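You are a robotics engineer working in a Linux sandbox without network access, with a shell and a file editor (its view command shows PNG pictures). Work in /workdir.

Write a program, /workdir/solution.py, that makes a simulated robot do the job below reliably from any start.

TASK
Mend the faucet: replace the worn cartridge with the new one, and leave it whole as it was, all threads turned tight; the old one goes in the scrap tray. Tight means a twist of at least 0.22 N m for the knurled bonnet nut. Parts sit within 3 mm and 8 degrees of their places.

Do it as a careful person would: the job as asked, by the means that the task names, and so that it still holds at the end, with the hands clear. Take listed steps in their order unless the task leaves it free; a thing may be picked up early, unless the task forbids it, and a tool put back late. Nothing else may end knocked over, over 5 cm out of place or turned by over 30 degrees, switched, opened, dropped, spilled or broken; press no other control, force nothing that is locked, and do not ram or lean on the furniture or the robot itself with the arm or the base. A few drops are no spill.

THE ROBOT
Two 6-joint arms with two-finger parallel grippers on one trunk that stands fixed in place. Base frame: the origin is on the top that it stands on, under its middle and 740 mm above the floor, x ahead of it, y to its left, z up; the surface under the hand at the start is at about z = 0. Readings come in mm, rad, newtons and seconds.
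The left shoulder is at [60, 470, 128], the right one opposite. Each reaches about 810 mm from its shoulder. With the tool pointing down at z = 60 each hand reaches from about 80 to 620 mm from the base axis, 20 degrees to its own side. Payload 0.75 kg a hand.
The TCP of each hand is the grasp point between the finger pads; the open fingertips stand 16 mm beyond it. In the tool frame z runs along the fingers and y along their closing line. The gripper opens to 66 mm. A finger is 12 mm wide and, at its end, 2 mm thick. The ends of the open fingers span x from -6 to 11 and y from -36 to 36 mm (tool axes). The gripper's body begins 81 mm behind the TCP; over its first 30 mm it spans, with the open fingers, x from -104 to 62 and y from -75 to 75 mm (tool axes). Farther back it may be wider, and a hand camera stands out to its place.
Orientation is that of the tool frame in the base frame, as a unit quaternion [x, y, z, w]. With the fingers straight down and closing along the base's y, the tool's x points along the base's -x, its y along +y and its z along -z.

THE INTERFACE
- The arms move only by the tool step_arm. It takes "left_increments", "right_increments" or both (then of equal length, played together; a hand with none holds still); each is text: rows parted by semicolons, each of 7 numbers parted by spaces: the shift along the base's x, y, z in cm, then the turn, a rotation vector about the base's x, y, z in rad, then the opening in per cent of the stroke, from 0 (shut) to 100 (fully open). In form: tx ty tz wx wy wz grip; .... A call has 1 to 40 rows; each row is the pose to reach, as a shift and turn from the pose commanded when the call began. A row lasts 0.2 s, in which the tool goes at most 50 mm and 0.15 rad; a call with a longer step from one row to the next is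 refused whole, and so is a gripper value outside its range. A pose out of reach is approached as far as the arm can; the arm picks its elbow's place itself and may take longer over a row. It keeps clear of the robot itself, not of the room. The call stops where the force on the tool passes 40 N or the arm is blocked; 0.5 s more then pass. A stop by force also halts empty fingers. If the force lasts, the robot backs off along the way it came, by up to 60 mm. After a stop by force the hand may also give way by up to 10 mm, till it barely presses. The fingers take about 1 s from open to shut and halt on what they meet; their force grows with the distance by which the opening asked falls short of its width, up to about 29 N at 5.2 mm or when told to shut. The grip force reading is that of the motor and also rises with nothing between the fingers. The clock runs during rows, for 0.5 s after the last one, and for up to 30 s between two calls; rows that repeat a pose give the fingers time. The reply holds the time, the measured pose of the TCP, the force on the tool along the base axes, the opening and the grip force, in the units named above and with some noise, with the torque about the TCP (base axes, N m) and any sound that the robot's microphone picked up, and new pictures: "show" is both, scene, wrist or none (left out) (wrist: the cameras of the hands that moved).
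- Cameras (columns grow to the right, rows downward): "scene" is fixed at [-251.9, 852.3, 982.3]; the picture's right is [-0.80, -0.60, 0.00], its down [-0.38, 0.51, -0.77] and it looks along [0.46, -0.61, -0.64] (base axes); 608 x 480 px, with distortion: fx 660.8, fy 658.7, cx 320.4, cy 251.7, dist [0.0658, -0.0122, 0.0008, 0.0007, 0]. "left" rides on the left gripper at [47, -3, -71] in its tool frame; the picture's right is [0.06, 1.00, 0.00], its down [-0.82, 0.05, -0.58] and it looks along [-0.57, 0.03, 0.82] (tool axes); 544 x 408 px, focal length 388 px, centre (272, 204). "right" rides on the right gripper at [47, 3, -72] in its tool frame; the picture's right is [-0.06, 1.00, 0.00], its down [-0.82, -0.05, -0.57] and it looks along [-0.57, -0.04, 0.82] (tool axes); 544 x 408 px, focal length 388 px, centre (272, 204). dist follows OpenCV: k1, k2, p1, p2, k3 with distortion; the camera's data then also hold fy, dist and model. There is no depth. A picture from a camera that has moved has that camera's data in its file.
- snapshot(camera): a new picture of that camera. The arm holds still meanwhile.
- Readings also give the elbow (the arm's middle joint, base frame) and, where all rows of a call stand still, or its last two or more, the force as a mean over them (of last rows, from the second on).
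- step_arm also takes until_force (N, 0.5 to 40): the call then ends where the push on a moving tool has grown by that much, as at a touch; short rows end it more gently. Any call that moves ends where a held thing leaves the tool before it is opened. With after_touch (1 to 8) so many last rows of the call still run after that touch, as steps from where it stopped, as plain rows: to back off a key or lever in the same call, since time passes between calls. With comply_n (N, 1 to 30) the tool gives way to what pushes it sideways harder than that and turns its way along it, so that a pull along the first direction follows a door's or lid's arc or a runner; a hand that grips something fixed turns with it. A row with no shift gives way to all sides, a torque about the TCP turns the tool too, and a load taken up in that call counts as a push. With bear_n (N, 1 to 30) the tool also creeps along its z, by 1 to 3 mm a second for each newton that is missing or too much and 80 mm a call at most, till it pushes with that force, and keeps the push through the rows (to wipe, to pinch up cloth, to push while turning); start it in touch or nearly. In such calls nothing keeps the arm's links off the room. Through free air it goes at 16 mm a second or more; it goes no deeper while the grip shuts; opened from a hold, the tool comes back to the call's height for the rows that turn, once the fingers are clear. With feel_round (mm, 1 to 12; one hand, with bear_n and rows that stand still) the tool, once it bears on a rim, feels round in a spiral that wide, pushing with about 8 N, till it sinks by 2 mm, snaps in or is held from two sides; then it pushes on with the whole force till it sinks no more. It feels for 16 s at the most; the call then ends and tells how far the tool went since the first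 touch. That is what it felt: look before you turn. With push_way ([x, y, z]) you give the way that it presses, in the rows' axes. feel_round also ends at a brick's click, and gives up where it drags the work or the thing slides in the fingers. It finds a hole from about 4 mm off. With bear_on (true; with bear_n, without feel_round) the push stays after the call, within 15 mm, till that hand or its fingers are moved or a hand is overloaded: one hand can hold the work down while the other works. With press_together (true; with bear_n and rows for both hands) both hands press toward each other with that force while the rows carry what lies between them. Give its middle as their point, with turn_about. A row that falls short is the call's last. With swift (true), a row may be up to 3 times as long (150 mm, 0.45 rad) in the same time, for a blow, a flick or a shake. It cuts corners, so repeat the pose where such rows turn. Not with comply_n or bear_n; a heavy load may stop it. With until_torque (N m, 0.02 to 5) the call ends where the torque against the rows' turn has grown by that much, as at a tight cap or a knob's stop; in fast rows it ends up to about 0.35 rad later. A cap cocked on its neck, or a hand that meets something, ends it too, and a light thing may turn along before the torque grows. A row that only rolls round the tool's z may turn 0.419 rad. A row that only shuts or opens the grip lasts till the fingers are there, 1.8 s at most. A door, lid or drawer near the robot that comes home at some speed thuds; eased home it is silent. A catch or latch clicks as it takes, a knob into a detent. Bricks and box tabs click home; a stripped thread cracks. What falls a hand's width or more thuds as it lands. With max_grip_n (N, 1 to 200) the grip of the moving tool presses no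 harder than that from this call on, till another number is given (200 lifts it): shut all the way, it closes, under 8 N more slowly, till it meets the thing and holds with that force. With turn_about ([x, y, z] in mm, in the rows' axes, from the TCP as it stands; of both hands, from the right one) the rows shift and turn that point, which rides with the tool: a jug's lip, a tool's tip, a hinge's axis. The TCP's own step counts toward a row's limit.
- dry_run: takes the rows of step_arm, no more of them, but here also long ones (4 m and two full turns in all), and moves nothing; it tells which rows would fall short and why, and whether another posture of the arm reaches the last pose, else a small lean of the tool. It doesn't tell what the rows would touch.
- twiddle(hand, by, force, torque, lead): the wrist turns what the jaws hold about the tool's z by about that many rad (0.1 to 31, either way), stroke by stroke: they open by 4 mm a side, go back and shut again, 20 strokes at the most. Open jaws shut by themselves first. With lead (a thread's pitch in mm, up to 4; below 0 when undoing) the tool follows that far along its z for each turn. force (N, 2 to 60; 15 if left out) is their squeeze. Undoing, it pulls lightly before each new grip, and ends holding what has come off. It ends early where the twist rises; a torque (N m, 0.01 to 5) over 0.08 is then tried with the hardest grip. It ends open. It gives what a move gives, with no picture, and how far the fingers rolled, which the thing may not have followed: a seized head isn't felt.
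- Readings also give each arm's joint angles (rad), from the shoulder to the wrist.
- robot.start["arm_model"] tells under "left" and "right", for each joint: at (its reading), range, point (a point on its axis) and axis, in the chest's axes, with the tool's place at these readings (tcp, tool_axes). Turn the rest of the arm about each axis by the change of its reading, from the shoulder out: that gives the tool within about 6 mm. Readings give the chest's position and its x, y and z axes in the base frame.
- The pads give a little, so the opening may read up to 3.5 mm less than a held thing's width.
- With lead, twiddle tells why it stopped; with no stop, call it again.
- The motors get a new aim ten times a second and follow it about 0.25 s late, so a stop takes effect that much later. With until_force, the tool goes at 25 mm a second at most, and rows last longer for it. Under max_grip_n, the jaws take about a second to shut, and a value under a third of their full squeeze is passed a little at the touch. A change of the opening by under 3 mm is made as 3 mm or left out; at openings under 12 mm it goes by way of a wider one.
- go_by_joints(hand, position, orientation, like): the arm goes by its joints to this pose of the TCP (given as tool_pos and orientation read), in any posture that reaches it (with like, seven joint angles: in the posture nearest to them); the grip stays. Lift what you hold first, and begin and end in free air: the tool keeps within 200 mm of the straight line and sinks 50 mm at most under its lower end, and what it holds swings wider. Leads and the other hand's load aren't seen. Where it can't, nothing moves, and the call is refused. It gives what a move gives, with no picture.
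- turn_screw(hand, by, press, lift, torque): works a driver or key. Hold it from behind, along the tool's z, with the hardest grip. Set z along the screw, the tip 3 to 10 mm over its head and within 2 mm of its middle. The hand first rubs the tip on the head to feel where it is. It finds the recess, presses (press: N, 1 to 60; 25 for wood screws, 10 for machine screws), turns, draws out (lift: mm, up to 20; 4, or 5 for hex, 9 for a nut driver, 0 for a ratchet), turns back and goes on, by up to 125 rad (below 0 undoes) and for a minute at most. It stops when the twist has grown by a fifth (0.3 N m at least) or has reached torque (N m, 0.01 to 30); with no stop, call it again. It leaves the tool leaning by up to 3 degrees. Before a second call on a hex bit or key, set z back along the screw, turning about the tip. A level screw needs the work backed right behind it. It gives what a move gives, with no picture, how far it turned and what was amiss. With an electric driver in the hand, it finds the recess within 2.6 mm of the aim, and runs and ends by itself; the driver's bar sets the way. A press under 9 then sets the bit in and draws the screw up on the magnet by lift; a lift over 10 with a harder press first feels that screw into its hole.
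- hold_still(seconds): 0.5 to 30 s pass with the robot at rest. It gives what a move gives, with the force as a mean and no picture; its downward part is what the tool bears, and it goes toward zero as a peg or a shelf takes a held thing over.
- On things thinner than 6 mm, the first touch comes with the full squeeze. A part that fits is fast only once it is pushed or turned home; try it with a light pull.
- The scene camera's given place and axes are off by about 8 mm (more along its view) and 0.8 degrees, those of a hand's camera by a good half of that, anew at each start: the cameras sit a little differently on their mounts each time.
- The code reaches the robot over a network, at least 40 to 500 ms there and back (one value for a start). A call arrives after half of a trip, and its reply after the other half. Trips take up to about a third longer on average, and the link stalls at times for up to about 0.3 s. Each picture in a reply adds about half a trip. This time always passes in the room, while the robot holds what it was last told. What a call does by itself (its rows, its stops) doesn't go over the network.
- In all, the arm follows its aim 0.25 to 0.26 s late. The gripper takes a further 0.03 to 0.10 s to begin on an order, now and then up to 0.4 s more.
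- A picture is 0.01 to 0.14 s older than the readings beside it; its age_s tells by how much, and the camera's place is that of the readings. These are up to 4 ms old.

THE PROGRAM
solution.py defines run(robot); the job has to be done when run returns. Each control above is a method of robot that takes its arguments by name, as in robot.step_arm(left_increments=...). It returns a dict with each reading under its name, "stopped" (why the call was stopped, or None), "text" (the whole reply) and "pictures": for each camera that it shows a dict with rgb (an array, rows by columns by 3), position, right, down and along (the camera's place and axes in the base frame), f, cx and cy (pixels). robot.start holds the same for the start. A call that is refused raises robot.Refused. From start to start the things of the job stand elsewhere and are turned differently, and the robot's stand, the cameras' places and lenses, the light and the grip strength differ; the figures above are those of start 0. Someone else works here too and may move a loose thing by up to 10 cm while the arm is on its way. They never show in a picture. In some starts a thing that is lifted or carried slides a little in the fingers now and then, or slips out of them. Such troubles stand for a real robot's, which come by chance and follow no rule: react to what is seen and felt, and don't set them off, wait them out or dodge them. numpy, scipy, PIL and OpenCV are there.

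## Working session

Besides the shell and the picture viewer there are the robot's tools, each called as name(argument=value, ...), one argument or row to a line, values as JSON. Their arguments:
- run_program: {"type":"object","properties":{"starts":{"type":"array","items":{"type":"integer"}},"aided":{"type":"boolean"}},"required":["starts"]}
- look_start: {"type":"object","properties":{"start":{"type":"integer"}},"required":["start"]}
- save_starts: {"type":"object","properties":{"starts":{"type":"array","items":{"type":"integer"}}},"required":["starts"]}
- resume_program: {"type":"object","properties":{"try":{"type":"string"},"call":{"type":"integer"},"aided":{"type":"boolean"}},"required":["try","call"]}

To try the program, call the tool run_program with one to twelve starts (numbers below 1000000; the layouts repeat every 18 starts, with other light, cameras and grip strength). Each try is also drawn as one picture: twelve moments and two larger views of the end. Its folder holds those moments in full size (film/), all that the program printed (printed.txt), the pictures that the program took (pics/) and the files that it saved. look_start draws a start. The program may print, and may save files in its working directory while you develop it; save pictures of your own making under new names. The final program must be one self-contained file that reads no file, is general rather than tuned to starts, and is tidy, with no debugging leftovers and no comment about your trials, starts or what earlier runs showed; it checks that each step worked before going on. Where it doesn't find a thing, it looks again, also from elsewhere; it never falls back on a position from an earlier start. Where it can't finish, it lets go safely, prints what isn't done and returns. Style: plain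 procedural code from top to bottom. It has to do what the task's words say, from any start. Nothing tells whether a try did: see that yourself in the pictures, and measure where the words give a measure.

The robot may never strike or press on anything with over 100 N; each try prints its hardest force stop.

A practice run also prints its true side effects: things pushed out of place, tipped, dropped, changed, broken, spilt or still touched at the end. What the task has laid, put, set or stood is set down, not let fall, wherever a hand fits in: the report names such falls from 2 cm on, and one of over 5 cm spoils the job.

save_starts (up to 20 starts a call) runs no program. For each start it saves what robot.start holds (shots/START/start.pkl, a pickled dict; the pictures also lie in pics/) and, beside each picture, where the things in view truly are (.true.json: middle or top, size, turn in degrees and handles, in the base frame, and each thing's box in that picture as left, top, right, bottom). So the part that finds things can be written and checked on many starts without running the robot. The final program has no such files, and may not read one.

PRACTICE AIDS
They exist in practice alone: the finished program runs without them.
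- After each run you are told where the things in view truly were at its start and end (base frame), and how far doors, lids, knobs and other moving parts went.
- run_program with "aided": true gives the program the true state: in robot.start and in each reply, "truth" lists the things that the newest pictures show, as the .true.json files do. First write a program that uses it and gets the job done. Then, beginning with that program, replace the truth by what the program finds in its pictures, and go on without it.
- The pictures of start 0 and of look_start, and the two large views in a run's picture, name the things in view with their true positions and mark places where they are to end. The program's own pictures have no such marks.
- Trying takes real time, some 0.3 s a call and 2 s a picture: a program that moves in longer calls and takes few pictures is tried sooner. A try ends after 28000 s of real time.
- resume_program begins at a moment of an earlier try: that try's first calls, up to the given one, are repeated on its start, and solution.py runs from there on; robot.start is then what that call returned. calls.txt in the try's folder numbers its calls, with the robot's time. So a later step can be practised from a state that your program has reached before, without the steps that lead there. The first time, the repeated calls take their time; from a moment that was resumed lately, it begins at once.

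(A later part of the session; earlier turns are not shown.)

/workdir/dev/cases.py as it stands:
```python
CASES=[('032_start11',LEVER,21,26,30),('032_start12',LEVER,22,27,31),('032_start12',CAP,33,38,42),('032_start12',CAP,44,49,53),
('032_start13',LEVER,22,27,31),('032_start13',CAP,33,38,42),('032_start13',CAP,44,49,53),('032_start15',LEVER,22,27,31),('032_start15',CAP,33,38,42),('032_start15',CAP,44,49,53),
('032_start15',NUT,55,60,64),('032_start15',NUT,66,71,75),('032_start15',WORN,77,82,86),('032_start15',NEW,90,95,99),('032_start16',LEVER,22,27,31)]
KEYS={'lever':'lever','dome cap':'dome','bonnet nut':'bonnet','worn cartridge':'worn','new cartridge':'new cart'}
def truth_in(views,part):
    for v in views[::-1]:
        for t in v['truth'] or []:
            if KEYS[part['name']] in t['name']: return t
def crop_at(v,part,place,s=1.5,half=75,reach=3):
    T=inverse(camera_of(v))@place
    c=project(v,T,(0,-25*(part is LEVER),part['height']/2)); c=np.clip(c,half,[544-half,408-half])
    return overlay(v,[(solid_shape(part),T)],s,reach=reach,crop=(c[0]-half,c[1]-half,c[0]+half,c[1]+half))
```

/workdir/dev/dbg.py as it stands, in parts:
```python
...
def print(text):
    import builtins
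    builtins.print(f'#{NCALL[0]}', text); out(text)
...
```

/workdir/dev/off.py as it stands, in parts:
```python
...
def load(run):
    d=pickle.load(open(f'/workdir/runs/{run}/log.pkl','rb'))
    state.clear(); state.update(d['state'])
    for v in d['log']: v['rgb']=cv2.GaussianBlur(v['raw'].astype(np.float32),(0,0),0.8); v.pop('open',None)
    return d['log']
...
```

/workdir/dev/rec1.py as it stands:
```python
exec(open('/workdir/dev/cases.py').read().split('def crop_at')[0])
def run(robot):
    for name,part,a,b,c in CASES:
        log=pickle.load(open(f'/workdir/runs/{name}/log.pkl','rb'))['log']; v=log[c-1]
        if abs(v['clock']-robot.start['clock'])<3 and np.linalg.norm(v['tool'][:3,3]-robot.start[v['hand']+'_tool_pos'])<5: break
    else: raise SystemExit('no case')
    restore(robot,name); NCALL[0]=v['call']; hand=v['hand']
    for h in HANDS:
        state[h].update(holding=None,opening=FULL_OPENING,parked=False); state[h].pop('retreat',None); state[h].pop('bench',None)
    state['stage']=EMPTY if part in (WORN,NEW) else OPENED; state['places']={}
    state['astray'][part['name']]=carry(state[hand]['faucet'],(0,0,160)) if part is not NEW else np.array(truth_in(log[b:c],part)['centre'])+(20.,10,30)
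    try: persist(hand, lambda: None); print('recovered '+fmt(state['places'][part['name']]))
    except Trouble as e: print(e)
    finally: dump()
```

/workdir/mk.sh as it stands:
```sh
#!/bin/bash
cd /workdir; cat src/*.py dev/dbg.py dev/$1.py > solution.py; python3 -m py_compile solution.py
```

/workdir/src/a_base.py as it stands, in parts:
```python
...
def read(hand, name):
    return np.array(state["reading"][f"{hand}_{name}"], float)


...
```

resume_program(
  try="032_start15",
  call=443,
  aided=true,
)

```text
start 15: the program crashed; ended at 803 s after 0 calls; force stops 0; side effects: none; picture: runs/041_start15/film.png
truly, at the start (base frame, mm): faucet middle [268.0, -67.0, 59.0], turned -83.0 degrees; new cartridge middle [298.0, 273.0, 37.0], turned -77.0 degrees; chrome dome cap middle [303.0, -63.0, 121.0], turned -83.0 degrees; chrome lever handle middle [265.0, -67.0, 150.0], turned -83.0 degrees; scrap tray top [301.0, -315.0, 4.0], turned -66.0 degrees; scrap tray middle [301.0, -315.0, 15.0], turned -66.0 degrees; white parts tray middle [301.0, 241.0, 8.0], turned -86.0 degrees; faucet leaflet middle [524.0, 181.0, 133.0], turned -86.0 degrees; orange crew t-shirt middle [507.0, -468.0, 44.0], its own corners (two of the hem, then the upper outer ends) [[413.0, -475.0, 3.0], [517.0, -449.0, 2.0], [426.0, -596.0, 12.0], [438.0, -408.0, 1.0]], the middle of its top edge [617.0, -499.0, 5.0], 12% lying open
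truly, at the end (base frame, mm): faucet middle [268.0, -69.0, 59.0], turned -84.0 degrees; new cartridge middle [347.0, 292.0, 28.0], turned -66.0 degrees; knurled bonnet nut middle [400.0, 18.0, 8.0], turned -60.0 degrees; chrome dome cap middle [407.0, -34.0, 14.0], turned 164.0 degrees; chrome lever handle middle [154.0, -154.0, 17.0], turned 149.0 degrees; worn cartridge middle [292.0, -78.0, 134.0], turned -55.0 degrees; scrap tray top [301.0, -315.0, 4.0], turned -66.0 degrees; white parts tray middle [302.0, 242.0, 8.0], turned -86.0 degrees; faucet leaflet middle [525.0, 181.0, 133.0], turned -86.0 degrees; scrap tray middle [301.0, -315.0, 15.0], turned -66.0 degrees; orange crew t-shirt middle [507.0, -468.0, 44.0], its own corners (two of the hem, then the upper outer ends) [[413.0, -475.0, 3.0], [517.0, -449.0, 2.0], [426.0, -596.0, 12.0], [438.0, -408.0, 1.0]], the middle of its top edge [617.0, -499.0, 5.0], 12% lying open
no case
```

```bash
cd /workdir; for r in $(ls runs | tail -3); do echo == $r; grep '^\*\*' runs/$r/trace.txt | cut -c1-230; done
```

```text
== 039_start15
**   exact_place #338 [313. -66. 134.] score 0.00 [314. -66. 109.] up 175 low 99 | 
**   exact_place #362 [409.  14.   8.] score 0.26 [410.  14.   9.] up 176 low -0 | knurled bonnet nut [400.0, 18.0, 8.0] yaw -60.0 tilt 180 z [0.0, 16.0]
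**   plan_grip #362 right at [0. 0. 3.] w 45 tilt 18 yline 0.04 x -0.31
**   take_fallen #382  r t=733.8 p=[409.   11.1  39.8] yaw=52.8 z=[ 8.6 14.8] u=[408.5  10.7  36. ] F=[0.9, 1.3, -3.8] T=[0.09, -0.03, 0.03] w=45.1 
**   check_grip #383 0.57 [-0.9  0.1 -4.9] yaw -136.4 lean [-17.5  -1.5]
**   plan_landing #383 [  61. -200.   19.] up 172 tilt 10
**   check_grip #388 0.56 [-2.8 -0.  -9.3] yaw -138.8 lean [-17.4  -0.6]
**   set_down #397 [  61.1 -199.8   18.9] yaw -140.2 lea 3 steps Fz 1..8 side 3
**   exact_place #415 [  60. -200.   18.] score 0.31 [  60. -200.   13.] up 177 low 4 | knurled bonnet nut [51.0, -199.0, 8.0] yaw -115.0 tilt 180 z [0.0, 16.0]
**   plan_grip #415 right at [0. 0. 3.] w 45 tilt 47 yline 0.00 x -0.73
**       #428 move<lift<take_away<take_fallen<reco stopped in row 5 (right hand): the held thing left the tool;..e held thing left the tool; the commanded pose is now the measured one
** Setback: the bonnet nut slipped out of the right hand.
**   exact_place #447 [  59. -202.   18.] score 0.30 [  61. -204.   13.] up 177 low 4 | 
**   plan_grip #447 right at [0. 0. 3.] w 45 tilt 53 yline -0.03 x -0.80
**   take_fallen #466  r t=920.1 p=[  65.7 -199.    47.6] yaw=-124.5 z=[-26.3 -36.8] u=[  62.  -204.4   47.2] F=[-0.6, 0.6, -3.8] T=[0.13, -0.05, 0.02] w=45.4 
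**   check_grip #467 0.76 [  5.   -0.4 -12.3] yaw -43.3 lean [-49.1   1.4]
**   plan_landing #467 [  52. -200.   22.] up 90 tilt 31
**   check_grip #471 0.65 [ 4.8 -0.3 -7.8] yaw -48.0 lean [-45.1   1.2]
**   set_down #485 [  52.  -200.    22.5] yaw -180.0 lea 4 steps Fz 2..13 side 3
**   exact_place #502 [  60. -200.   18.] score 0.24 [  61. -206.   27.] up 90 low 5 | knurled bonnet nut [52.0, -206.0, 23.0] yaw 91.0 tilt 90 z [-1.0, 47.0]
**   plan_grip #502 right at [ 0.  0. 10.] w 45 tilt 55 yline -0.09 x -0.82
**   take_fallen #513  r t=1014.9 p=[  66.7 -210.8   59.2] yaw=179.6 z=[-47.8   3. ] u=[  51.2 -210.    51.7] F=[-0.5, -1.1, -4.2] T=[0.09, -0.04, -0.09] w=45.0 
**   check_grip #514 0.78 [  2.6   0.  -18.7] yaw 168.8 lean [-32.2  -0.7]
**   plan_landing #514 [  59. -200.    3.] up 8 tilt 26
**   check_grip #516 0.88 [  2.7   0.3 -18.1] yaw 171.2 lean [-33.5  -2.2]
**   set_down #526 [  58.9 -200.     3.1] yaw -19.8 l 4 steps Fz 2..8 side 1
**   exact_place #543 [  60. -200.   18.] score 0.40 [  62. -201.   12.] up 0 low 4 | knurled bonnet nut [53.0, -200.0, 8.0] yaw -11.0 tilt 0 z [0.0, 16.0]
** recovered [  61.6 -200.5    3.7] yaw -3.9 lean [0. 0.]
== 040_start15
**   exact_place #411 [313. -66. 132.] score 0.15 [304. -81. 135.] up 69 low 107 | worn cartridge [292.0, -78.0, 134.0] yaw -55.0 tilt 71 z [99.0, 169.0]
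**   plan_grip #411 right at [ 0.  0. 16.] w 35 tilt 44 yline -0.07 x 0.69
**   pull #422 True 1 steps Fz 0..0 side 0
**   take_fallen #423  r t=779.1 p=[310.  -75.1 150.2] yaw=-128.6 z=[21.8 32.2] u=[322.1 -58.6 139.3] F=[-0.9, 0.3, -4.2] T=[0.1, -0.04, -0.04] w=33.6 
**   check_grip #424 0.69 [ -7.3  -0.1 -21.6] yaw 121.6 lean [24.7 -0.9]
**   plan_landing #424 [  58. -200.    1.] up 4 tilt 22
**   check_grip #429 0.67 [ -7.    0.  -21.9] yaw 122.0 lean [24.8 -0.5]
**   set_down #438 [  57.7 -199.6    1.2] yaw 120.1 lea 3 steps Fz 2..8 side 3
**   exact_place #456 [  60. -200.   18.] score 0.24 [  56. -199.   37.] up 0 low 4 | worn cartridge [48.0, -200.0, 33.0] yaw 49.0 tilt 0 z [0.0, 66.0]
** recovered [  55.4 -199.     4.1] yaw 6.2 lean [0. 0.]
== 041_start15
```

```bash
cd /workdir && python3 - <<'EOF'
import pickle
log=pickle.load(open('runs/032_start15/log.pkl','rb'))['log']
for v in log[94:]: print(v['call'],v['clock'],v['hand'],v['tool'][:3,3])
EOF
tail -8 runs/032_start15/calls.txt | cut -c1-100; sed -n '441,446p' runs/032_start15/calls.txt | cut -c1-100; ./mk.sh rec3
```

```text
428 773.9 left [361.6 296.3 244.1]
431 778.2 left [304.4 307.9 141.1]
435 785.6 left [303.7 261.9 131. ]
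439 795.1 left [344.2 332.1 127.3]
443 802.7 left [285.2 317.8 125.1]
437 792.2 s step_arm
438 793.9 s step_arm
439 795.1 s step_arm
440 796.6 s step_arm
441 799.8 s step_arm
442 801.5 s step_arm
443 802.7 s step_arm
444 805.1 s step_arm
441 799.8 s step_arm
442 801.5 s step_arm
443 802.7 s step_arm
444 805.1 s step_arm
```

resume_program(
  try="031_start5",
  call=198,
  aided=true,
)

```text
start 5: the program ran to its end; ended at 506 s after 100 calls; force stops 0; side effects: none; picture: runs/042_start5/film.png
truly, at the start (base frame, mm): faucet middle [310.0, 14.0, 59.0], turned -24.0 degrees; new cartridge middle [312.0, 249.0, 37.0], turned -87.0 degrees; chrome dome cap middle [324.0, 46.0, 121.0], turned -24.0 degrees; chrome lever handle middle [309.0, 11.0, 150.0], turned -24.0 degrees; scrap tray top [297.0, -291.0, 4.0], turned -109.0 degrees; white parts tray middle [350.0, 239.0, 8.0], turned -114.0 degrees; scrap tray middle [297.0, -291.0, 15.0], turned -109.0 degrees; faucet leaflet middle [565.0, 139.0, 133.0], turned -93.0 degrees
truly, at the end (base frame, mm): faucet middle [311.0, 14.0, 59.0], turned -25.0 degrees; new cartridge middle [312.0, 249.0, 37.0], turned -87.0 degrees; knurled bonnet nut middle [152.0, 88.0, 8.0], turned -99.0 degrees; chrome dome cap middle [174.0, 317.0, 14.0], turned -23.0 degrees; chrome lever handle middle [144.0, 199.0, 13.0], turned -162.0 degrees; worn cartridge middle [94.0, -197.0, 33.0], turned -48.0 degrees; scrap tray top [297.0, -291.0, 4.0], turned -109.0 degrees; scrap tray middle [297.0, -291.0, 15.0], turned -109.0 degrees; white parts tray middle [350.0, 239.0, 8.0], turned -114.0 degrees
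#298 recovered [ 102.5 -198.1    3.7] yaw 3.5 lean [0. 0.]
```

```bash
cd /workdir; for r in $(ls runs | tail -1); do echo == $r; grep '^\*\*' runs/$r/trace.txt | cut -c1-230; done
```

```text
== 042_start5
**   exact_place #215 [334.  45. 132.] score 0.16 [334.  48. 119.] up 1 low 86 | worn cartridge [324.0, 48.0, 118.0] yaw -23.0 tilt 0 z [85.0, 151.0]
**   plan_grip #215 right at [ 0.  0. 46.] w 23 tilt 15 yline -0.01 x 0.26
**   pull #236 False 5 steps Fz -16..-6 side 10
**   hold_down #251  l t=418.4 p=[265.8  57.9  53.5] yaw=101.8 z=[ 28.7 -27.8] F=[-6.1, 8.4, 24.6] T=[0.02, -0.09, 0.06] w=0.0 10 steps Fz 2..25 side 10
**   pull #262 True 11 steps Fz -25..-2 side 10
**   take_fallen #269  r t=449.0 p=[333.1  44.  188. ] yaw=-142.4 z=[12.  11.5] u=[334.9  47.6 134.5] F=[3.2, 6.0, -0.2] T=[-0.05, 0.01, 0.09] w=21.6 
**   check_grip #270 0.75 [  7.   -0.5 -54.4] yaw 137.2 lean [-7.3  0.6]
**   plan_landing #270 [ 100. -200.    0.] up 0 tilt 7
**   check_grip #275 0.91 [ 12.4  -0.9 -56.5] yaw 131.6 lean [-14.9   1.1]
**   set_down #283 [ 100. -200.    0.] yaw -40.0 2 steps Fz 2..8 side 1
**   exact_place #298 [ 100. -200.   18.] score 0.26 [ 102. -198.   37.] up 0 low 4 | worn cartridge [94.0, -197.0, 33.0] yaw -48.0 tilt 0 z [0.0, 66.0]
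** recovered [ 102.5 -198.1    3.7] yaw 3.5 lean [0. 0.]
```

```bash
cd /workdir && sed -i "s/_tool_pos'\])<5: break/_tool_pos'])<40: break/; s/raise SystemExit('no case')/raise SystemExit('no case %s %s'%(robot.start['clock'],robot.start['left_tool_pos']))/" dev/rec1.py && ./mk.sh rec1
```

```text
(no output)
```

resume_program(
  try="032_start15",
  call=443,
  aided=true,
)

```text
start 15: the program ran to its end; ended at 970 s after 80 calls; force stops 0; side effects: none; picture: runs/043_start15/film.png
truly, at the start (base frame, mm): faucet middle [268.0, -67.0, 59.0], turned -83.0 degrees; new cartridge middle [298.0, 273.0, 37.0], turned -77.0 degrees; chrome dome cap middle [303.0, -63.0, 121.0], turned -83.0 degrees; chrome lever handle middle [265.0, -67.0, 150.0], turned -83.0 degrees; scrap tray top [301.0, -315.0, 4.0], turned -66.0 degrees; scrap tray middle [301.0, -315.0, 15.0], turned -66.0 degrees; white parts tray middle [301.0, 241.0, 8.0], turned -86.0 degrees; faucet leaflet middle [524.0, 181.0, 133.0], turned -86.0 degrees; orange crew t-shirt middle [507.0, -468.0, 44.0], its own corners (two of the hem, then the upper outer ends) [[413.0, -475.0, 3.0], [517.0, -449.0, 2.0], [426.0, -596.0, 12.0], [438.0, -408.0, 1.0]], the middle of its top edge [617.0, -499.0, 5.0], 12% lying open
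truly, at the end (base frame, mm): faucet middle [268.0, -69.0, 59.0], turned -84.0 degrees; new cartridge middle [63.0, 179.0, 33.0], turned 108.0 degrees; knurled bonnet nut middle [400.0, 18.0, 8.0], turned -60.0 degrees; chrome dome cap middle [407.0, -34.0, 14.0], turned 164.0 degrees; chrome lever handle middle [154.0, -154.0, 17.0], turned 149.0 degrees; worn cartridge middle [292.0, -78.0, 134.0], turned -55.0 degrees; scrap tray top [301.0, -315.0, 4.0], turned -66.0 degrees; white parts tray middle [297.0, 236.0, 8.0], turned -84.0 degrees; scrap tray middle [301.0, -315.0, 15.0], turned -66.0 degrees; orange crew t-shirt middle [507.0, -468.0, 44.0], its own corners (two of the hem, then the upper outer ends) [[413.0, -475.0, 3.0], [517.0, -449.0, 2.0], [426.0, -596.0, 12.0], [438.0, -408.0, 1.0]], the middle of its top edge [617.0, -499.0, 5.0], 12% lying open
#523 recovered [ 64.5 178.3   3.1] yaw 16.8 lean [0. 0.]
```

```bash
cd /workdir; for r in $(ls runs | tail -1); do echo == $r; grep '^\*\*' runs/$r/trace.txt | cut -c1-230; done
```

```text
== 043_start15
**   exact_place #467 [359. 303.  18.] score 0.25 [350. 295.  26.] up 82 low 4 | new cartridge [347.0, 292.0, 28.0] yaw -66.0 tilt 81 z [-1.0, 56.0]
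**   plan_grip #467 left at [0. 0. 9.] w 35 tilt 30 yline 0.23 x -0.44
**   take_fallen #488  l t=892.5 p=[321.9 299.3  44.2] yaw=-162.4 z=[-21.9 -15.5] u=[312.4 293.5  28.1] F=[-1.4, -0.5, -4.8] T=[-0.09, -0.08, 0.0] w=33.8 
**   check_grip #489 0.56 [  6.7   0.3 -22.5] yaw 168.6 lean [-44.2   1.1]
**   plan_landing #489 [ 67. 179.   4.] up 12 tilt 39
**   check_grip #494 0.79 [  9.8  -0.6 -23. ] yaw 168.4 lean [-46.3   2.3]
**   set_down #506 [ 66.8 178.8   3.6] yaw 160.2 lean  5 steps Fz 2..11 side 3
**   exact_place #523 [ 60. 180.  18.] score 0.28 [ 65. 178.  36.] up 0 low 3 | new cartridge [63.0, 179.0, 33.0] yaw 108.0 tilt 0 z [0.0, 66.0]
** recovered [ 64.5 178.3   3.1] yaw 16.8 lean [0. 0.]
```

```bash
cd /workdir && ./mk.sh full; cat dev/full.py
```

```text
(no output)
```

run_program(
  starts=[7,9,14,1,2,16],
  aided=true,
)

```text
start 7: the program ran to its end; ended at 988 s after 589 calls; force stops 0; side effects: none; picture: runs/044_start7/film.png
truly, at the start (base frame, mm): faucet middle [297.0, -54.0, 59.0], turned -124.0 degrees; new cartridge middle [331.0, 322.0, 37.0], turned 60.0 degrees; chrome dome cap middle [326.0, -74.0, 121.0], turned -124.0 degrees; chrome lever handle middle [295.0, -53.0, 150.0], turned -124.0 degrees; scrap tray top [335.0, -310.0, 4.0], turned -105.0 degrees; scrap tray middle [335.0, -310.0, 15.0], turned -105.0 degrees; faucet leaflet middle [578.0, 193.0, 133.0], turned -104.0 degrees; white parts tray middle [291.0, 344.0, 8.0], turned -80.0 degrees; orange crew t-shirt middle [557.0, -418.0, 44.0], its own corners (two of the hem, then the upper outer ends) [[463.0, -425.0, 3.0], [567.0, -399.0, 2.0], [476.0, -546.0, 12.0], [488.0, -358.0, 1.0]], the middle of its top edge [667.0, -449.0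, 5.0], 12% lying open
truly, at the end (base frame, mm): faucet middle [296.0, -56.0, 59.0], turned -126.0 degrees; new cartridge middle [324.0, -77.0, 118.0], turned -126.0 degrees; chrome dome cap middle [325.0, -77.0, 121.0], turned -124.0 degrees; chrome lever handle middle [295.0, -54.0, 150.0], turned -127.0 degrees; worn cartridge middle [333.0, -308.0, 37.0], turned -146.0 degrees; scrap tray top [335.0, -310.0, 4.0], turned -105.0 degrees; white parts tray middle [291.0, 344.0, 8.0], turned -80.0 degrees; scrap tray middle [335.0, -310.0, 15.0], turned -105.0 degrees; orange crew t-shirt middle [557.0, -418.0, 44.0], its own corners (two of the hem, then the upper outer ends) [[463.0, -425.0, 3.0], [567.0, -399.0, 2.0], [476.0, -546.0, 12.0], [488.0, -358.0, 1.0]], the middle of its top edge [667.0, -449.0, 5.0], 12% lying open
#253 Setback: the left hand did not get hold of the new cartridge.
#589 undone -9 snapped True

start 9: the program ran to its end; ended at 850 s after 560 calls; force stops 0; side effects: none; picture: runs/044_start9/film.png
truly, at the start (base frame, mm): faucet middle [243.0, 62.0, 59.0], turned -71.0 degrees; new cartridge middle [278.0, 331.0, 37.0], turned 58.0 degrees; chrome dome cap middle [276.0, 73.0, 121.0], turned -71.0 degrees; chrome lever handle middle [240.0, 61.0, 150.0], turned -71.0 degrees; scrap tray top [233.0, -248.0, 4.0], turned -90.0 degrees; faucet leaflet middle [517.0, 246.0, 133.0], turned -92.0 degrees; scrap tray middle [233.0, -248.0, 15.0], turned -90.0 degrees; white parts tray middle [301.0, 351.0, 8.0], turned -110.0 degrees; orange crew t-shirt middle [507.0, -368.0, 44.0], its own corners (two of the hem, then the upper outer ends) [[413.0, -375.0, 3.0], [517.0, -349.0, 2.0], [426.0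, -496.0, 12.0], [438.0, -308.0, 1.0]], the middle of its top edge [617.0, -399.0, 5.0], 12% lying open
truly, at the end (base frame, mm): faucet middle [243.0, 61.0, 59.0], turned -71.0 degrees; chrome dome cap middle [276.0, 72.0, 121.0], turned -106.0 degrees; chrome lever handle middle [241.0, 59.0, 150.0], turned -70.0 degrees; white parts tray middle [301.0, 351.0, 8.0], turned -110.0 degrees; orange crew t-shirt middle [507.0, -368.0, 44.0], its own corners (two of the hem, then the upper outer ends) [[413.0, -375.0, 3.0], [517.0, -349.0, 2.0], [426.0, -496.0, 12.0], [438.0, -308.0, 1.0]], the middle of its top edge [617.0, -399.0, 5.0], 12% lying open; scrap tray middle [233.0, -248.0, 15.0], turned -90.0 degrees; faucet leaflet middle [517.0, 246.0, 133.0], turned -92.0 degrees
#284 Setback: the new cartridge slipped out of the left hand.
#560 undone -3 snapped True

start 14: the program ran to its end; ended at 970 s after 550 calls; force stops 0; side effects: none; picture: runs/044_start14/film.png
truly, at the start (base frame, mm): faucet middle [211.0, 99.0, 59.0], turned -171.0 degrees; new cartridge middle [282.0, 340.0, 37.0], turned -104.0 degrees; chrome dome cap middle [217.0, 64.0, 121.0], turned -171.0 degrees; chrome lever handle middle [211.0, 101.0, 150.0], turned -171.0 degrees; faucet leaflet middle [519.0, 259.0, 133.0], turned -91.0 degrees; white parts tray middle [285.0, 377.0, 8.0], turned -85.0 degrees; orange crew t-shirt middle [507.0, -367.0, 44.0], its own corners (two of the hem, then the upper outer ends) [[413.0, -375.0, 3.0], [517.0, -349.0, 2.0], [426.0, -496.0, 12.0], [438.0, -308.0, 1.0]], the middle of its top edge [617.0, -399.0, 5.0], 12% lying open; scrap tray middle [317.0, -237.0, 15.0], turned -79.0 degrees
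truly, at the end (base frame, mm): faucet middle [211.0, 95.0, 59.0], turned -172.0 degrees; chrome dome cap middle [216.0, 60.0, 121.0], turned -173.0 degrees; chrome lever handle middle [210.0, 97.0, 150.0], turned -171.0 degrees; worn cartridge middle [318.0, -234.0, 37.0], turned 159.0 degrees; scrap tray top [317.0, -237.0, 4.0], turned -79.0 degrees; white parts tray middle [285.0, 377.0, 8.0], turned -85.0 degrees; orange crew t-shirt middle [507.0, -367.0, 44.0], its own corners (two of the hem, then the upper outer ends) [[413.0, -375.0, 3.0], [517.0, -349.0, 2.0], [426.0, -496.0, 12.0], [438.0, -308.0, 1.0]], the middle of its top edge [617.0, -399.0, 5.0], 12% lying open; scrap tray middle [317.0, -237.0, 15.0], turned -79.0 degrees; faucet leaflet middle [519.0, 259.0, 133.0], turned -91.0 degrees
#550 undone -7 snapped True

start 1: the program ran to its end; ended at 825 s after 547 calls; force stops 0; side effects: none; picture: runs/044_start1/film.png
truly, at the start (base frame, mm): faucet middle [290.0, 57.0, 59.0], turned -106.0 degrees; new cartridge middle [355.0, 275.0, 37.0], turned -6.0 degrees; chrome dome cap middle [324.0, 47.0, 121.0], turned -106.0 degrees; chrome lever handle middle [287.0, 57.0, 150.0], turned -106.0 degrees; scrap tray top [328.0, -228.0, 4.0], turned -73.0 degrees; scrap tray middle [328.0, -228.0, 15.0], turned -73.0 degrees; white parts tray middle [359.0, 308.0, 8.0], turned -92.0 degrees; faucet leaflet middle [587.0, 289.0, 133.0], turned -88.0 degrees
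truly, at the end (base frame, mm): faucet middle [289.0, 54.0, 59.0], turned -107.0 degrees; chrome dome cap middle [323.0, 43.0, 121.0], turned -103.0 degrees; chrome lever handle middle [287.0, 55.0, 150.0], turned -108.0 degrees; worn cartridge middle [327.0, -225.0, 37.0], turned -126.0 degrees; scrap tray top [328.0, -228.0, 4.0], turned -73.0 degrees; white parts tray middle [359.0, 308.0, 8.0], turned -92.0 degrees; scrap tray middle [328.0, -228.0, 15.0], turned -73.0 degrees; orange crew t-shirt middle [557.0, -418.0, 44.0], its own corners (two of the hem, then the upper outer ends) [[463.0, -425.0, 3.0], [567.0, -399.0, 2.0], [476.0, -546.0, 12.0], [488.0, -358.0, 1.0]], the middle of its top edge [667.0, -449.0, 5.0], 12% lying open; faucet leaflet middle [587.0, 289.0, 133.0], turned -88.0 degrees
#547 undone 4 snapped True

start 2: the program ran to its end; ended at 973 s after 600 calls; force stops 0; side effects: none; picture: runs/044_start2/film.png
truly, at the start (base frame, mm): faucet middle [281.0, -31.0, 59.0], turned -150.0 degrees; new cartridge middle [325.0, 333.0, 37.0], turned -20.0 degrees; chrome dome cap middle [299.0, -61.0, 121.0], turned -150.0 degrees; chrome lever handle middle [280.0, -28.0, 150.0], turned -150.0 degrees; scrap tray top [303.0, -269.0, 4.0], turned -82.0 degrees; white parts tray middle [339.0, 285.0, 8.0], turned -89.0 degrees; scrap tray middle [303.0, -269.0, 15.0], turned -82.0 degrees; faucet leaflet middle [561.0, 293.0, 133.0], turned -91.0 degrees
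truly, at the end (base frame, mm): faucet middle [281.0, -35.0, 59.0], turned -152.0 degrees; new cartridge middle [297.0, -65.0, 118.0], turned -150.0 degrees; chrome dome cap middle [297.0, -66.0, 121.0], turned -146.0 degrees; chrome lever handle middle [278.0, -34.0, 150.0], turned -149.0 degrees; worn cartridge middle [302.0, -265.0, 37.0], turned -171.0 degrees; scrap tray top [303.0, -268.0, 4.0], turned -82.0 degrees; orange crew t-shirt middle [507.0, -418.0, 44.0], its own corners (two of the hem, then the upper outer ends) [[413.0, -425.0, 3.0], [517.0, -399.0, 2.0], [426.0, -546.0, 12.0], [438.0, -358.0, 1.0]], the middle of its top edge [617.0, -449.0, 5.0], 12% lying open; white parts tray middle [339.0, 285.0, 8.0], turned -89.0 degrees; scrap tray middle [303.0, -268.0, 15.0], turned -82.0 degrees; faucet leaflet middle [561.0, 293.0, 133.0], turned -91.0 degrees
#600 undone 4 snapped True

start 16: the program ran to its end; ended at 1074 s after 642 calls; force stops 0; side effects: none; picture: runs/044_start16/film.png
truly, at the start (base frame, mm): faucet middle [311.0, 21.0, 59.0], turned -146.0 degrees; new cartridge middle [383.0, 331.0, 37.0], turned -173.0 degrees; chrome dome cap middle [331.0, -8.0, 121.0], turned -146.0 degrees; chrome lever handle middle [310.0, 23.0, 150.0], turned -146.0 degrees; scrap tray top [319.0, -254.0, 4.0], turned -58.0 degrees; white parts tray middle [351.0, 303.0, 8.0], turned -104.0 degrees; scrap tray middle [319.0, -254.0, 15.0], turned -58.0 degrees; faucet leaflet middle [613.0, 205.0, 133.0], turned -87.0 degrees
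truly, at the end (base frame, mm): faucet middle [311.0, 19.0, 59.0], turned -147.0 degrees; new cartridge middle [329.0, -10.0, 118.0], turned -146.0 degrees; chrome dome cap middle [330.0, -11.0, 121.0], turned -141.0 degrees; chrome lever handle middle [308.0, 20.0, 150.0], turned -144.0 degrees; worn cartridge middle [319.0, -251.0, 37.0], turned -167.0 degrees; scrap tray top [319.0, -254.0, 4.0], turned -58.0 degrees; white parts tray middle [351.0, 303.0, 8.0], turned -104.0 degrees; scrap tray middle [319.0, -254.0, 15.0], turned -58.0 degrees; orange crew t-shirt middle [557.0, -417.0, 44.0], its own corners (two of the hem, then the upper outer ends) [[463.0, -425.0, 3.0], [567.0, -399.0, 2.0], [476.0, -546.0, 12.0], [488.0, -358.0, 1.0]], the middle of its top edge [667.0, -449.0, 5.0], 12% lying open
#642 undone -9 snapped True
```

```bash
cd /workdir; grep '^\*\*' runs/044_start7/trace.txt | awk '/== call .* fit_cartridge/{p=1} /== call .* screw_on/{p=0} p' | cut -c1-230; echo; grep '^\*\*' runs/044_start9/trace.txt | awk '/== call .* fit_cartridge/{p=1} /== call .* screw_on/{p=0} p' | cut -c1-230; grep -E '^#(24[5-9]|25[0-4]) ' runs/044_start7/trace.txt | cut -c1-200
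```

```text
** == call 225 fit_cartridge new cartridge
**   locate #231 EMPTY [326.5 -76.9   1.3] yaw -124.4 l moved [-0.6  1.   1.2] tilt 22 looks 1
**   locate #235 new cartridge [331.4 321.3   5.6] yaw 59.6 moved [-0.   0.4  1.8] tilt 0 looks 1
**   locate #239 new cartridge [329.5 323.1   5.1] yaw 58.8 moved [-1.9  1.8 -0.5] tilt 22 looks 1
**   fit_upright #244 new cartridge 0.89 moved [-0.1 -0.3  0.8]
** Setback: the left hand did not get hold of the new cartridge.
**   locate #267 EMPTY [326.4 -76.6   1. ] yaw -124.5 l moved [-0.1  0.3 -0.4] tilt 22 looks 3
**   locate #273 new cartridge [318.3 343.1   5.3] yaw 103.3 moved [-11.2  20.    0.1] tilt 0 looks 2
**   locate #277 new cartridge [317.6 345.6   5.9] yaw 17.9 moved [-0.7  2.5  0.6] tilt 22 looks 1
**   fit_upright #283 new cartridge 0.68 moved [-0.4  0.1  0.5]
**   check_grip #293 0.74 [  1.4   0.6 -58.1] yaw -56.9 lean [ 3.1 -0.5]
**   feel_in #322 True 10 steps Fz -0..3 side 12 u=[326.6 -76.  110.9]
**   feel_in #356 False 34 steps Fz 2..32 side 9 u=[330.9 -86.8  83.3]
**   check_grip #357 0.62 [ -2.9   0.7 -55.7] yaw -58.4 lean [ 8.5 -0.4]

** == call 260 fit_cartridge new cartridge
**   locate #266 EMPTY [290.9  79.2   0. ] yaw -69.8 moved [ 0.2 -4.8  0.7] tilt 0 looks 1
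**   locate #270 new cartridge [286.8 338.8   3.3] yaw 59.4 moved [ 1.  -0.1  0.1] tilt 0 looks 1
**   locate #274 new cartridge [286.4 340.4   3. ] yaw 58.8 moved [-0.4  1.6 -0.3] tilt 0 looks 1
**   fit_upright #278 new cartridge 0.81 moved [0.  0.1 0.4]
**       #284 move<travel<put_on<fit_cartridge<per stopped in row 5 (left hand): the held thing left the tool; ..e held thing left the tool; the commanded pose is now the measured one
** Setback: the new cartridge slipped out of the left hand.
**   exact_place #301 [282. 344.  18.] score 0.28 [281. 342.  39.] up 0 low 6 | new cartridge [273.0, 334.0, 37.0] yaw 56.0 tilt 0 z [4.0, 70.0]
**   locate #306 EMPTY [290.9  79.3   0.2] yaw -69.8 moved [0.1 0.1 0.1] tilt 0 looks 1
**   locate #310 new cartridge [281.6 341.6   3.7] yaw 56.9 moved [ 0.8 -0.7 -2.1] tilt 0 looks 1
**   locate #314 new cartridge [281.2 343.3   3. ] yaw 57.2 moved [-0.4  1.6 -0.7] tilt 0 looks 1
**   fit_upright #317 new cartridge 0.84 moved [0.  0.  0.6]
**   check_grip #328 0.77 [ -2.8   0.8 -53.9] yaw -10.6 lean [ 0.4 -0.8]
**   feel_in #339 True 5 steps Fz 0..2 side 6 u=[291.4  79.5 109.9]
**   feel_in #364 False 25 steps Fz 1..32 side 6 u=[293.6  75.7  83.9]
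**   check_grip #365 0.60 [ -2.    0.4 -52.4] yaw -11.7 lean [ 0.3 -0.4]
#245 move<come_down<reach_rou l t=439.9 p=[329.3 322.3  63.5] yaw=119.2 z=[-10.6  18.6] F=[0.9, 0.4, 1.6] T=[0.06, 0.03, -0.03] w=66.0 
#246 nudge<settle<come_down<r l t=440.9 p=[328.7 322.2  62.4] yaw=119.4 z=[-10.5  18.5] F=[1.0, -0.8, 2.4] T=[0.03, 0.12, 0.0] w=66.0 
#247 nudge<settle<come_down<r l t=441.9 p=[328.6 322.3  62. ] yaw=119.4 z=[-10.5  18.7] F=[0.0, 0.3, 1.8] T=[0.03, 0.09, 0.02] w=66.0 
#248 nudge<settle<come_down<r l t=442.9 p=[330.4 321.4  61.3] yaw=119.2 z=[-10.1  18.4] F=[0.8, -0.4, 1.1] T=[0.04, 0.05, 0.1] w=66.0 
#249 nudge<settle<come_down<r l t=443.9 p=[330.5 321.6  61.3] yaw=119.1 z=[-10.   18.4] F=[0.5, -0.2, 1.0] T=[-0.01, 0.06, 0.08] w=66.0 
#250 nudge<settle<come_down<r l t=444.9 p=[330.4 322.8  61.2] yaw=119.0 z=[-10.1  18.7] F=[-1.5, 1.2, 1.0] T=[-0.11, -0.05, -0.12] w=66.0 
#251 nudge<settle<come_down<r l t=445.9 p=[329.9 323.2  61.4] yaw=119.1 z=[-10.2  18.9] F=[-0.4, 0.0, 0.5] T=[-0.01, 0.07, -0.02] w=66.0 
#252 nudge<settle<come_down<r l t=446.8 p=[329.9 322.   60.9] yaw=119.2 z=[-10.2  18.5] F=[0.7, -0.4, 1.7] T=[0.07, 0.09, 0.06] w=66.0 
#253 set_grip<shut_on<grasp<p l t=449.1 p=[330.  321.4  60.4] yaw=119.1 z=[-10.2  18.4] F=[-1.8, 0.0, 0.5] T=[-0.02, -0.13, 0.01] w=0.0 
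#254 move<lift<clear_hands<pe l t=452.3 p=[329.5 322.8 208. ] yaw=119.6 z=[-11.1  19. ] F=[-0.8, 0.5, -3.8] T=[-0.08, -0.08, 0.06] w=0.0 
```

View /workdir/runs/044_start9/film.png

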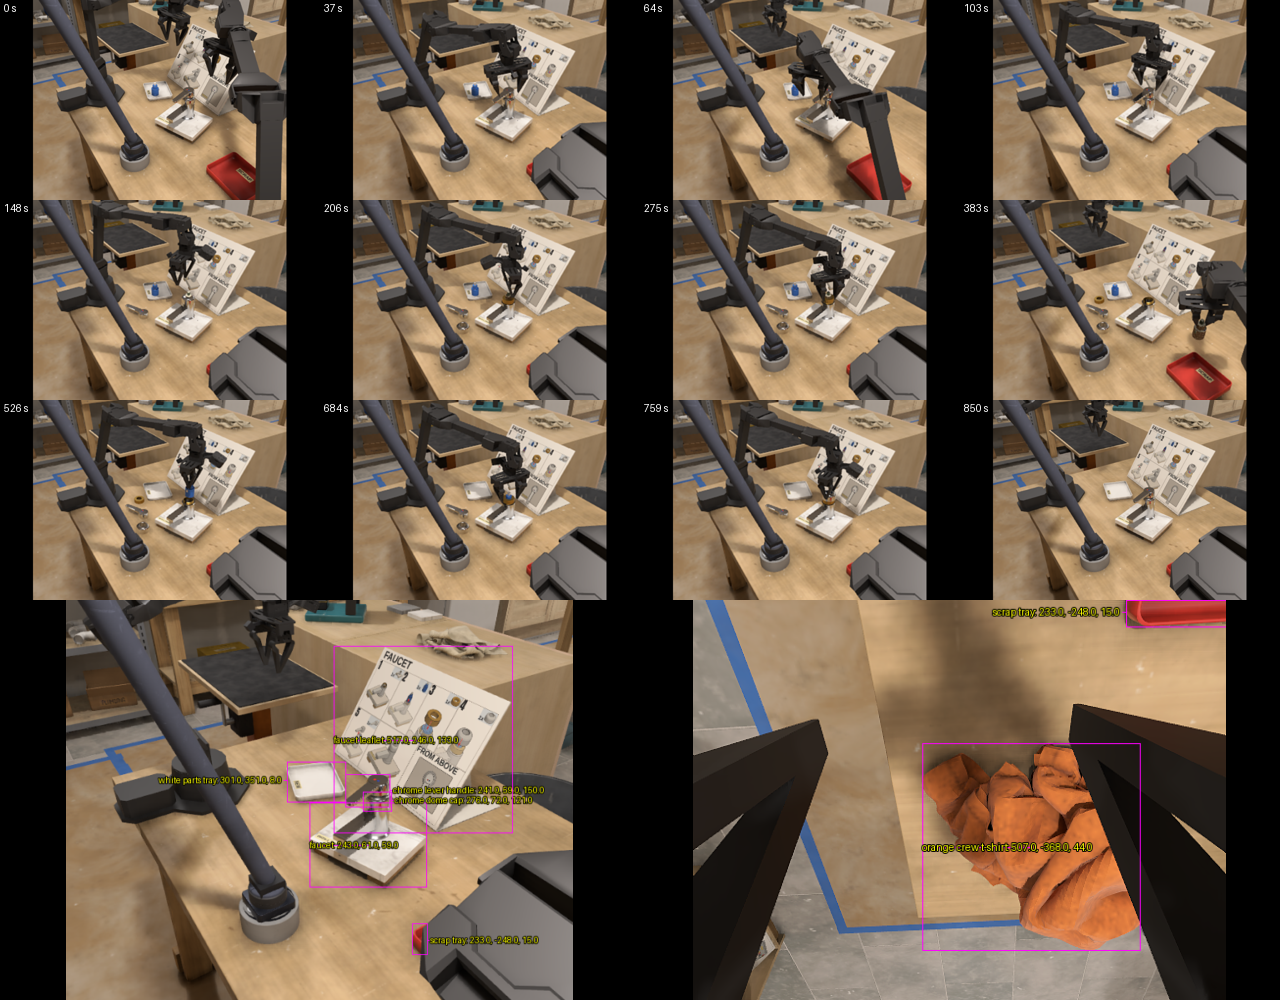

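```bash
cd /workdir && cat > dev/sumry.py <<'EOF'
import sys,re,glob,numpy as np
for d in sorted(glob.glob(f'/workdir/runs/{sys.argv[1]}_*')):
    L=open(d+'/trace.txt').read().split('\n'); S=[l for l in L if l.startswith('**')]
    g=[float(l.split()[3]) for l in S if 'check_grip #' in l]
    fu=[float(re.search(r' (\d\.\d\d) moved',l).group(1)) for l in S if 'fit_upright #' in l]
    fi=[re.search(r'(True|False) (\d+) steps Fz \S+\.\.(\S+)',l).groups() for l in S if 'feel_in #' in l]
    pu=[re.search(r'(True|False) (\d+) steps Fz (\S+)\.\.',l).groups() for l in S if 'pull #' in l]
    F=[np.linalg.norm(eval(re.search(r' F=(\[.*?\])',l).group(1))) for l in L if l.startswith('#')]
    T=[eval(re.search(r' T=(\[.*?\])',l).group(1))[2] for l in L if l.startswith('#') and l.split()[1].startswith('tighten_nut')]
    run=[float(re.search(r'T=(\S+)',l).group(1)) for l in S if 'turn_nut #' in l]
    heard=[re.search(r'heard: ([a-z, ]+)',l).group(1).strip() for l in S if 'heard:' in l]
    print(d.split('/')[-1],f'grip {min(g):.2f} up {min(fu):.2f} Fmax {max(F):.0f} pull',' '.join(a[0]+c for a,b,c in pu),'| in',' '.join(f'{a[0]}{b}/{c}' for a,b,c in fi),'| run',run[-5:],'T',len(T),T[-3:],'|',' '.join(heard), '| home' if any('press_home' in l for l in L) else '')
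EOF
python3 dev/sumry.py 044
```

```text
044_start1 grip 0.59 up 0.70 Fmax 34 pull T-10 T-8 T-4 F-16 T-24 | in T6/2 F24/31 T4/28 F4/33 T6/2 F10/10 F2/14 F1/10 T12/3 T10/22 T7/2 T13/18 | run [-0.08, 0.11, 0.12, 0.12, -0.16] T 9 [0.43, 0.54, 0.63] | pop pop snap snap 
044_start14 grip 0.67 up 0.75 Fmax 32 pull F-15 T-13 T-8 T-4 F-18 T-26 | in T6/1 F24/31 T5/3 F5/12 F2/13 F1/10 T8/4 T4/14 T6/2 T9/20 | run [-0.08, 0.15, 0.1, 0.06, -0.31] T 5 [0.48, 0.56, 0.6] | pop pop snap snap 
044_start16 grip 0.68 up 0.74 Fmax 33 pull T-14 T-5 T-6 F-16 T-24 | in T7/4 F28/31 T6/30 F3/32 T6/2 F11/10 F3/12 F1/16 T9/6 T15/23 T8/3 T15/22 | run [-0.09, 0.1, 0.14, 0.14, -0.4] T 4 [0.51, 0.61, 0.63] | pop pop snap snap pop snap | home
044_start2 grip 0.75 up 0.79 Fmax 33 pull F-16 T-13 T-11 T-6 F-14 T-16 | in T6/4 F32/32 T1/27 F4/32 T6/2 F5/10 F2/14 F2/14 T12/8 T9/22 T7/1 T11/20 | run [-0.11, 0.09, 0.07, 0.12, -0.55] T 3 [0.03, 0.48, 0.52] | pop pop snap snap 
044_start7 grip 0.62 up 0.68 Fmax 33 pull T-6 T-3 T-5 T-11 | in T10/3 F34/32 T7/1 F8/12 F1/11 F2/15 T8/3 T6/17 T7/1 T13/21 | run [-0.09, 0.1, 0.1, 0.14, -0.57] T 6 [0.39, 0.6, 0.54] | pop pop snap snap pop snap | home
044_start9 grip 0.60 up 0.81 Fmax 32 pull T-8 T-6 T-5 F-15 T-20 | in T5/2 F25/32 T7/6 F3/13 F2/11 F2/13 T16/11 T3/14 T6/2 T10/21 | run [-0.11, 0.09, 0.09, 0.08, -0.51] T 3 [0.08, 0.5, 0.59] | pop pop snap snap 
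```

```bash
cd /workdir && grep -E 'turn_nut<tighten|tighten_nut' runs/044_start2/trace.txt | grep '^#' | tail -12 | cut -c1-330 | sed 's/ p=.* yaw/ yaw/'; echo; n=$(grep -n 'heard: pop' runs/044_start7/trace.txt | tail -1 | cut -d: -f1); sed -n "$((n-8)),$((n+3))p" runs/044_start7/trace.txt | cut -c1-220;  echo; n=$(grep -n 'heard: pop' runs/044_start16/trace.txt | tail -1 | cut -d: -f1); sed -n "$((n-8)),$((n+3))p" runs/044_start16/trace.txt | cut -c1-220
```

```text
#478 roll<turn_nut<tighten_nu r t=777.8 yaw=-83.3 z=[-2.7 -0.7] F=[4.0, 3.7, 1.9] T=[-0.19, 0.27, 0.07] w=45.1 
#480 roll<turn_nut<tighten_nu r t=782.7 yaw=-159.1 z=[-1.9 -2.3] F=[5.3, 7.6, 0.9] T=[-0.04, 0.03, -0.08] w=66.0 
#481 settle<turn_nut<tighten_ r t=783.6 yaw=-155.1 z=[-0.2 -0.2] F=[3.9, 7.7, 0.6] T=[0.0, 0.07, -0.1] w=66.0 
#484 roll<turn_nut<tighten_nu r t=798.2 yaw=-84.0 z=[-1.9 -0.6] F=[6.8, 7.6, 0.3] T=[-0.08, 0.47, 0.12] w=45.1 
#486 roll<turn_nut<tighten_nu r t=803.1 yaw=-158.4 z=[-1.2 -2.7] F=[4.7, 6.3, 0.9] T=[-0.03, -0.01, -0.03] w=66.0 
#487 settle<turn_nut<tighten_ r t=804.0 yaw=-154.8 z=[-0.1 -0.4] F=[4.3, 6.5, 0.7] T=[-0.05, 0.06, -0.08] w=66.0 
#490 roll<turn_nut<tighten_nu r t=813.9 yaw=64.9 z=[ 0.1 -3.8] F=[-0.2, 3.8, 2.1] T=[-0.07, -0.01, -0.55] w=45.1 stopped in row 20 (right hand): the torque grew by the amount asked; the commanded pose is now the measured one
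#491 tighten_nut<screw_on<per r t=815.4 yaw=65.0 z=[ 0.2 -3.8] F=[1.6, 4.6, 2.7] T=[-0.17, -0.02, 0.03] w=44.9 
#492 tighten_nut<screw_on<per r t=817.0 yaw=64.8 z=[ 0.2 -3.9] F=[1.3, 1.7, 1.1] T=[-0.13, 0.06, 0.48] w=44.9 
#493 tighten_nut<screw_on<per r t=818.5 yaw=63.3 z=[ 0.2 -4. ] F=[0.0, 0.6, 1.2] T=[-0.12, 0.03, 0.52] w=44.9 
#494 roll<tighten_nut<screw_o r t=819.4 yaw=63.3 z=[ 0.3 -4. ] F=[1.6, 5.4, 4.7] T=[-0.16, -0.05, -0.22] w=44.9 
#496 move<lift<tighten_nut<sc r t=822.7 yaw=63.9 z=[-0.2 -4.8] F=[-1.8, -1.4, -3.2] T=[0.1, -0.06, -0.08] w=66.0 

#558 creep<feel_in<press_on<p r t=942.6 p=[323.6 -71.9 155.5] yaw=-34.5 z=[2.6 2.5] u=[323.6 -70.5 137.4] F=[-0.9, -2.6, 17.0] T=[-0.21, 0.27, 0.02] w=41.1 
#559 creep<feel_in<press_on<p r t=944.0 p=[323.6 -71.9 155.5] yaw=-34.5 z=[2.7 2.7] u=[323.6 -70.5 137.3] F=[-1.1, -2.5, 21.1] T=[-0.44, 0.47, 0.0] w=41.1 heard: snap
**       #559 creep<feel_in<press_on<persist<do_st heard: snap..
**   feel_in #559 True 13 steps Fz 0..21 side 6 u=[323.6 -70.5 137.3]
#560 ease<open_hand<seated<pr r t=945.3 p=[323.6 -71.9 155.5] yaw=-34.5 z=[2.7 2.7] u=[323.6 -70.5 137.3] F=[-1.0, -3.1, 11.5] T=[-0.38, 0.35, 0.03] w=41.1 
#561 ease<open_hand<seated<pr r t=946.5 p=[323.6 -71.8 155.2] yaw=-34.5 z=[2.7 2.8] u=[323.5 -70.3 137. ] F=[3.2, 1.7, 8.6] T=[-0.27, 0.15, -0.04] w=41.0 
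#562 ease<open_hand<seated<pr r t=947.6 p=[323.6 -71.8 155.1] yaw=-34.5 z=[2.6 2.8] u=[323.5 -70.3 136.9] F=[0.5, -0.9, -2.0] T=[-0.11, 0.01, 0.01] w=41.0 
#563 set_grip<open_hand<seate r t=949.5 p=[323. -72. 155.] yaw=-34.5 z=[2.5 2.7] F=[-1.0, -1.4, -0.9] T=[0.03, -0.06, 0.0] w=66.0 heard: pop
**       #563 set_grip<open_hand<seated<press_on<p heard: pop..
#564 move<lift<press_on<persi r t=951.3 p=[322.5 -72.6 195.6] yaw=-34.7 z=[2.1 2.1] F=[-1.5, -2.9, -2.6] T=[0.03, -0.08, -0.08] w=66.0 
#565 set_grip<press_home<pres r t=953.3 p=[323.1 -72.1 196.5] yaw=-34.7 z=[2.4 2.4] F=[1.0, 0.8, -0.4] T=[-0.03, 0.07, -0.08] w=16.3 
#566 move<travel<hang_over<pr r t=954.5 p=[321.3 -70.2 220.4] yaw=-34.6 z=[0.2 0.7] F=[-4.9, -6.6, -3.8] T=[0.05, -0.1, -0.1] w=16.3 

#607 creep<feel_in<press_on<p r t=1022.0 p=[329.7 -10.  157.4] yaw=122.0 z=[-1.   6.6] u=[331.4  -9.8 137.7] F=[-0.4, -2.3, 18.8] T=[-0.37, 0.21, -0.08] w=41.2 
#608 creep<feel_in<press_on<p r t=1023.5 p=[329.7 -10.  157.5] yaw=121.9 z=[-0.9  6.8] u=[331.4  -9.7 137.8] F=[-3.0, -2.9, 19.5] T=[-0.42, 0.23, -0.08] w=41.2 
#609 creep<feel_in<press_on<p r t=1024.9 p=[329.6 -10.  157.4] yaw=121.9 z=[-0.9  7. ] u=[331.3  -9.6 137.7] F=[-1.2, -3.9, 22.3] T=[-0.58, 0.55, -0.02] w=41.2 heard: snap
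**       #609 creep<feel_in<press_on<persist<do_st heard: snap..
**   feel_in #609 True 15 steps Fz 2..22 side 8 u=[331.3  -9.6 137.7]
#610 ease<open_hand<seated<pr r t=1026.1 p=[329.6 -10.  157.4] yaw=122.0 z=[-1.   7.1] u=[331.3  -9.6 137.7] F=[0.9, 0.9, 15.7] T=[-0.5, 0.34, 0.01] w=41.2 
#611 ease<open_hand<seated<pr r t=1027.3 p=[329.6 -10.  157.4] yaw=122.0 z=[-1.   7.1] u=[331.3  -9.6 137.7] F=[-1.6, -3.0, 4.3] T=[-0.21, 0.22, 0.0] w=41.2 
#612 set_grip<open_hand<seate r t=1029.6 p=[329.8 -10.3 157.2] yaw=121.9 z=[-1.  7.] F=[-0.9, -2.4, -1.8] T=[0.04, -0.03, 0.02] w=66.1 heard: pop
**       #612 set_grip<open_hand<seated<press_on<p heard: pop..
#613 move<lift<press_on<persi r t=1031.4 p=[328.3 -11.9 194.6] yaw=122.3 z=[-1.3  6.5] F=[-6.3, -10.2, -4.0] T=[0.01, -0.06, 0.07] w=66.1 
#614 set_grip<press_home<pres r t=1033.4 p=[329.3 -11.7 194.7] yaw=122.0 z=[-1.1  6.4] F=[-3.3, -5.5, -2.4] T=[0.02, 0.01, -0.01] w=15.7 
#615 move<travel<hang_over<pr r t=1034.6 p=[331.9  -9.8 213.8] yaw=122.2 z=[0.1 7.5] F=[-4.8, -9.4, -4.2] T=[0.06, -0.03, -0.08] w=15.7 
```

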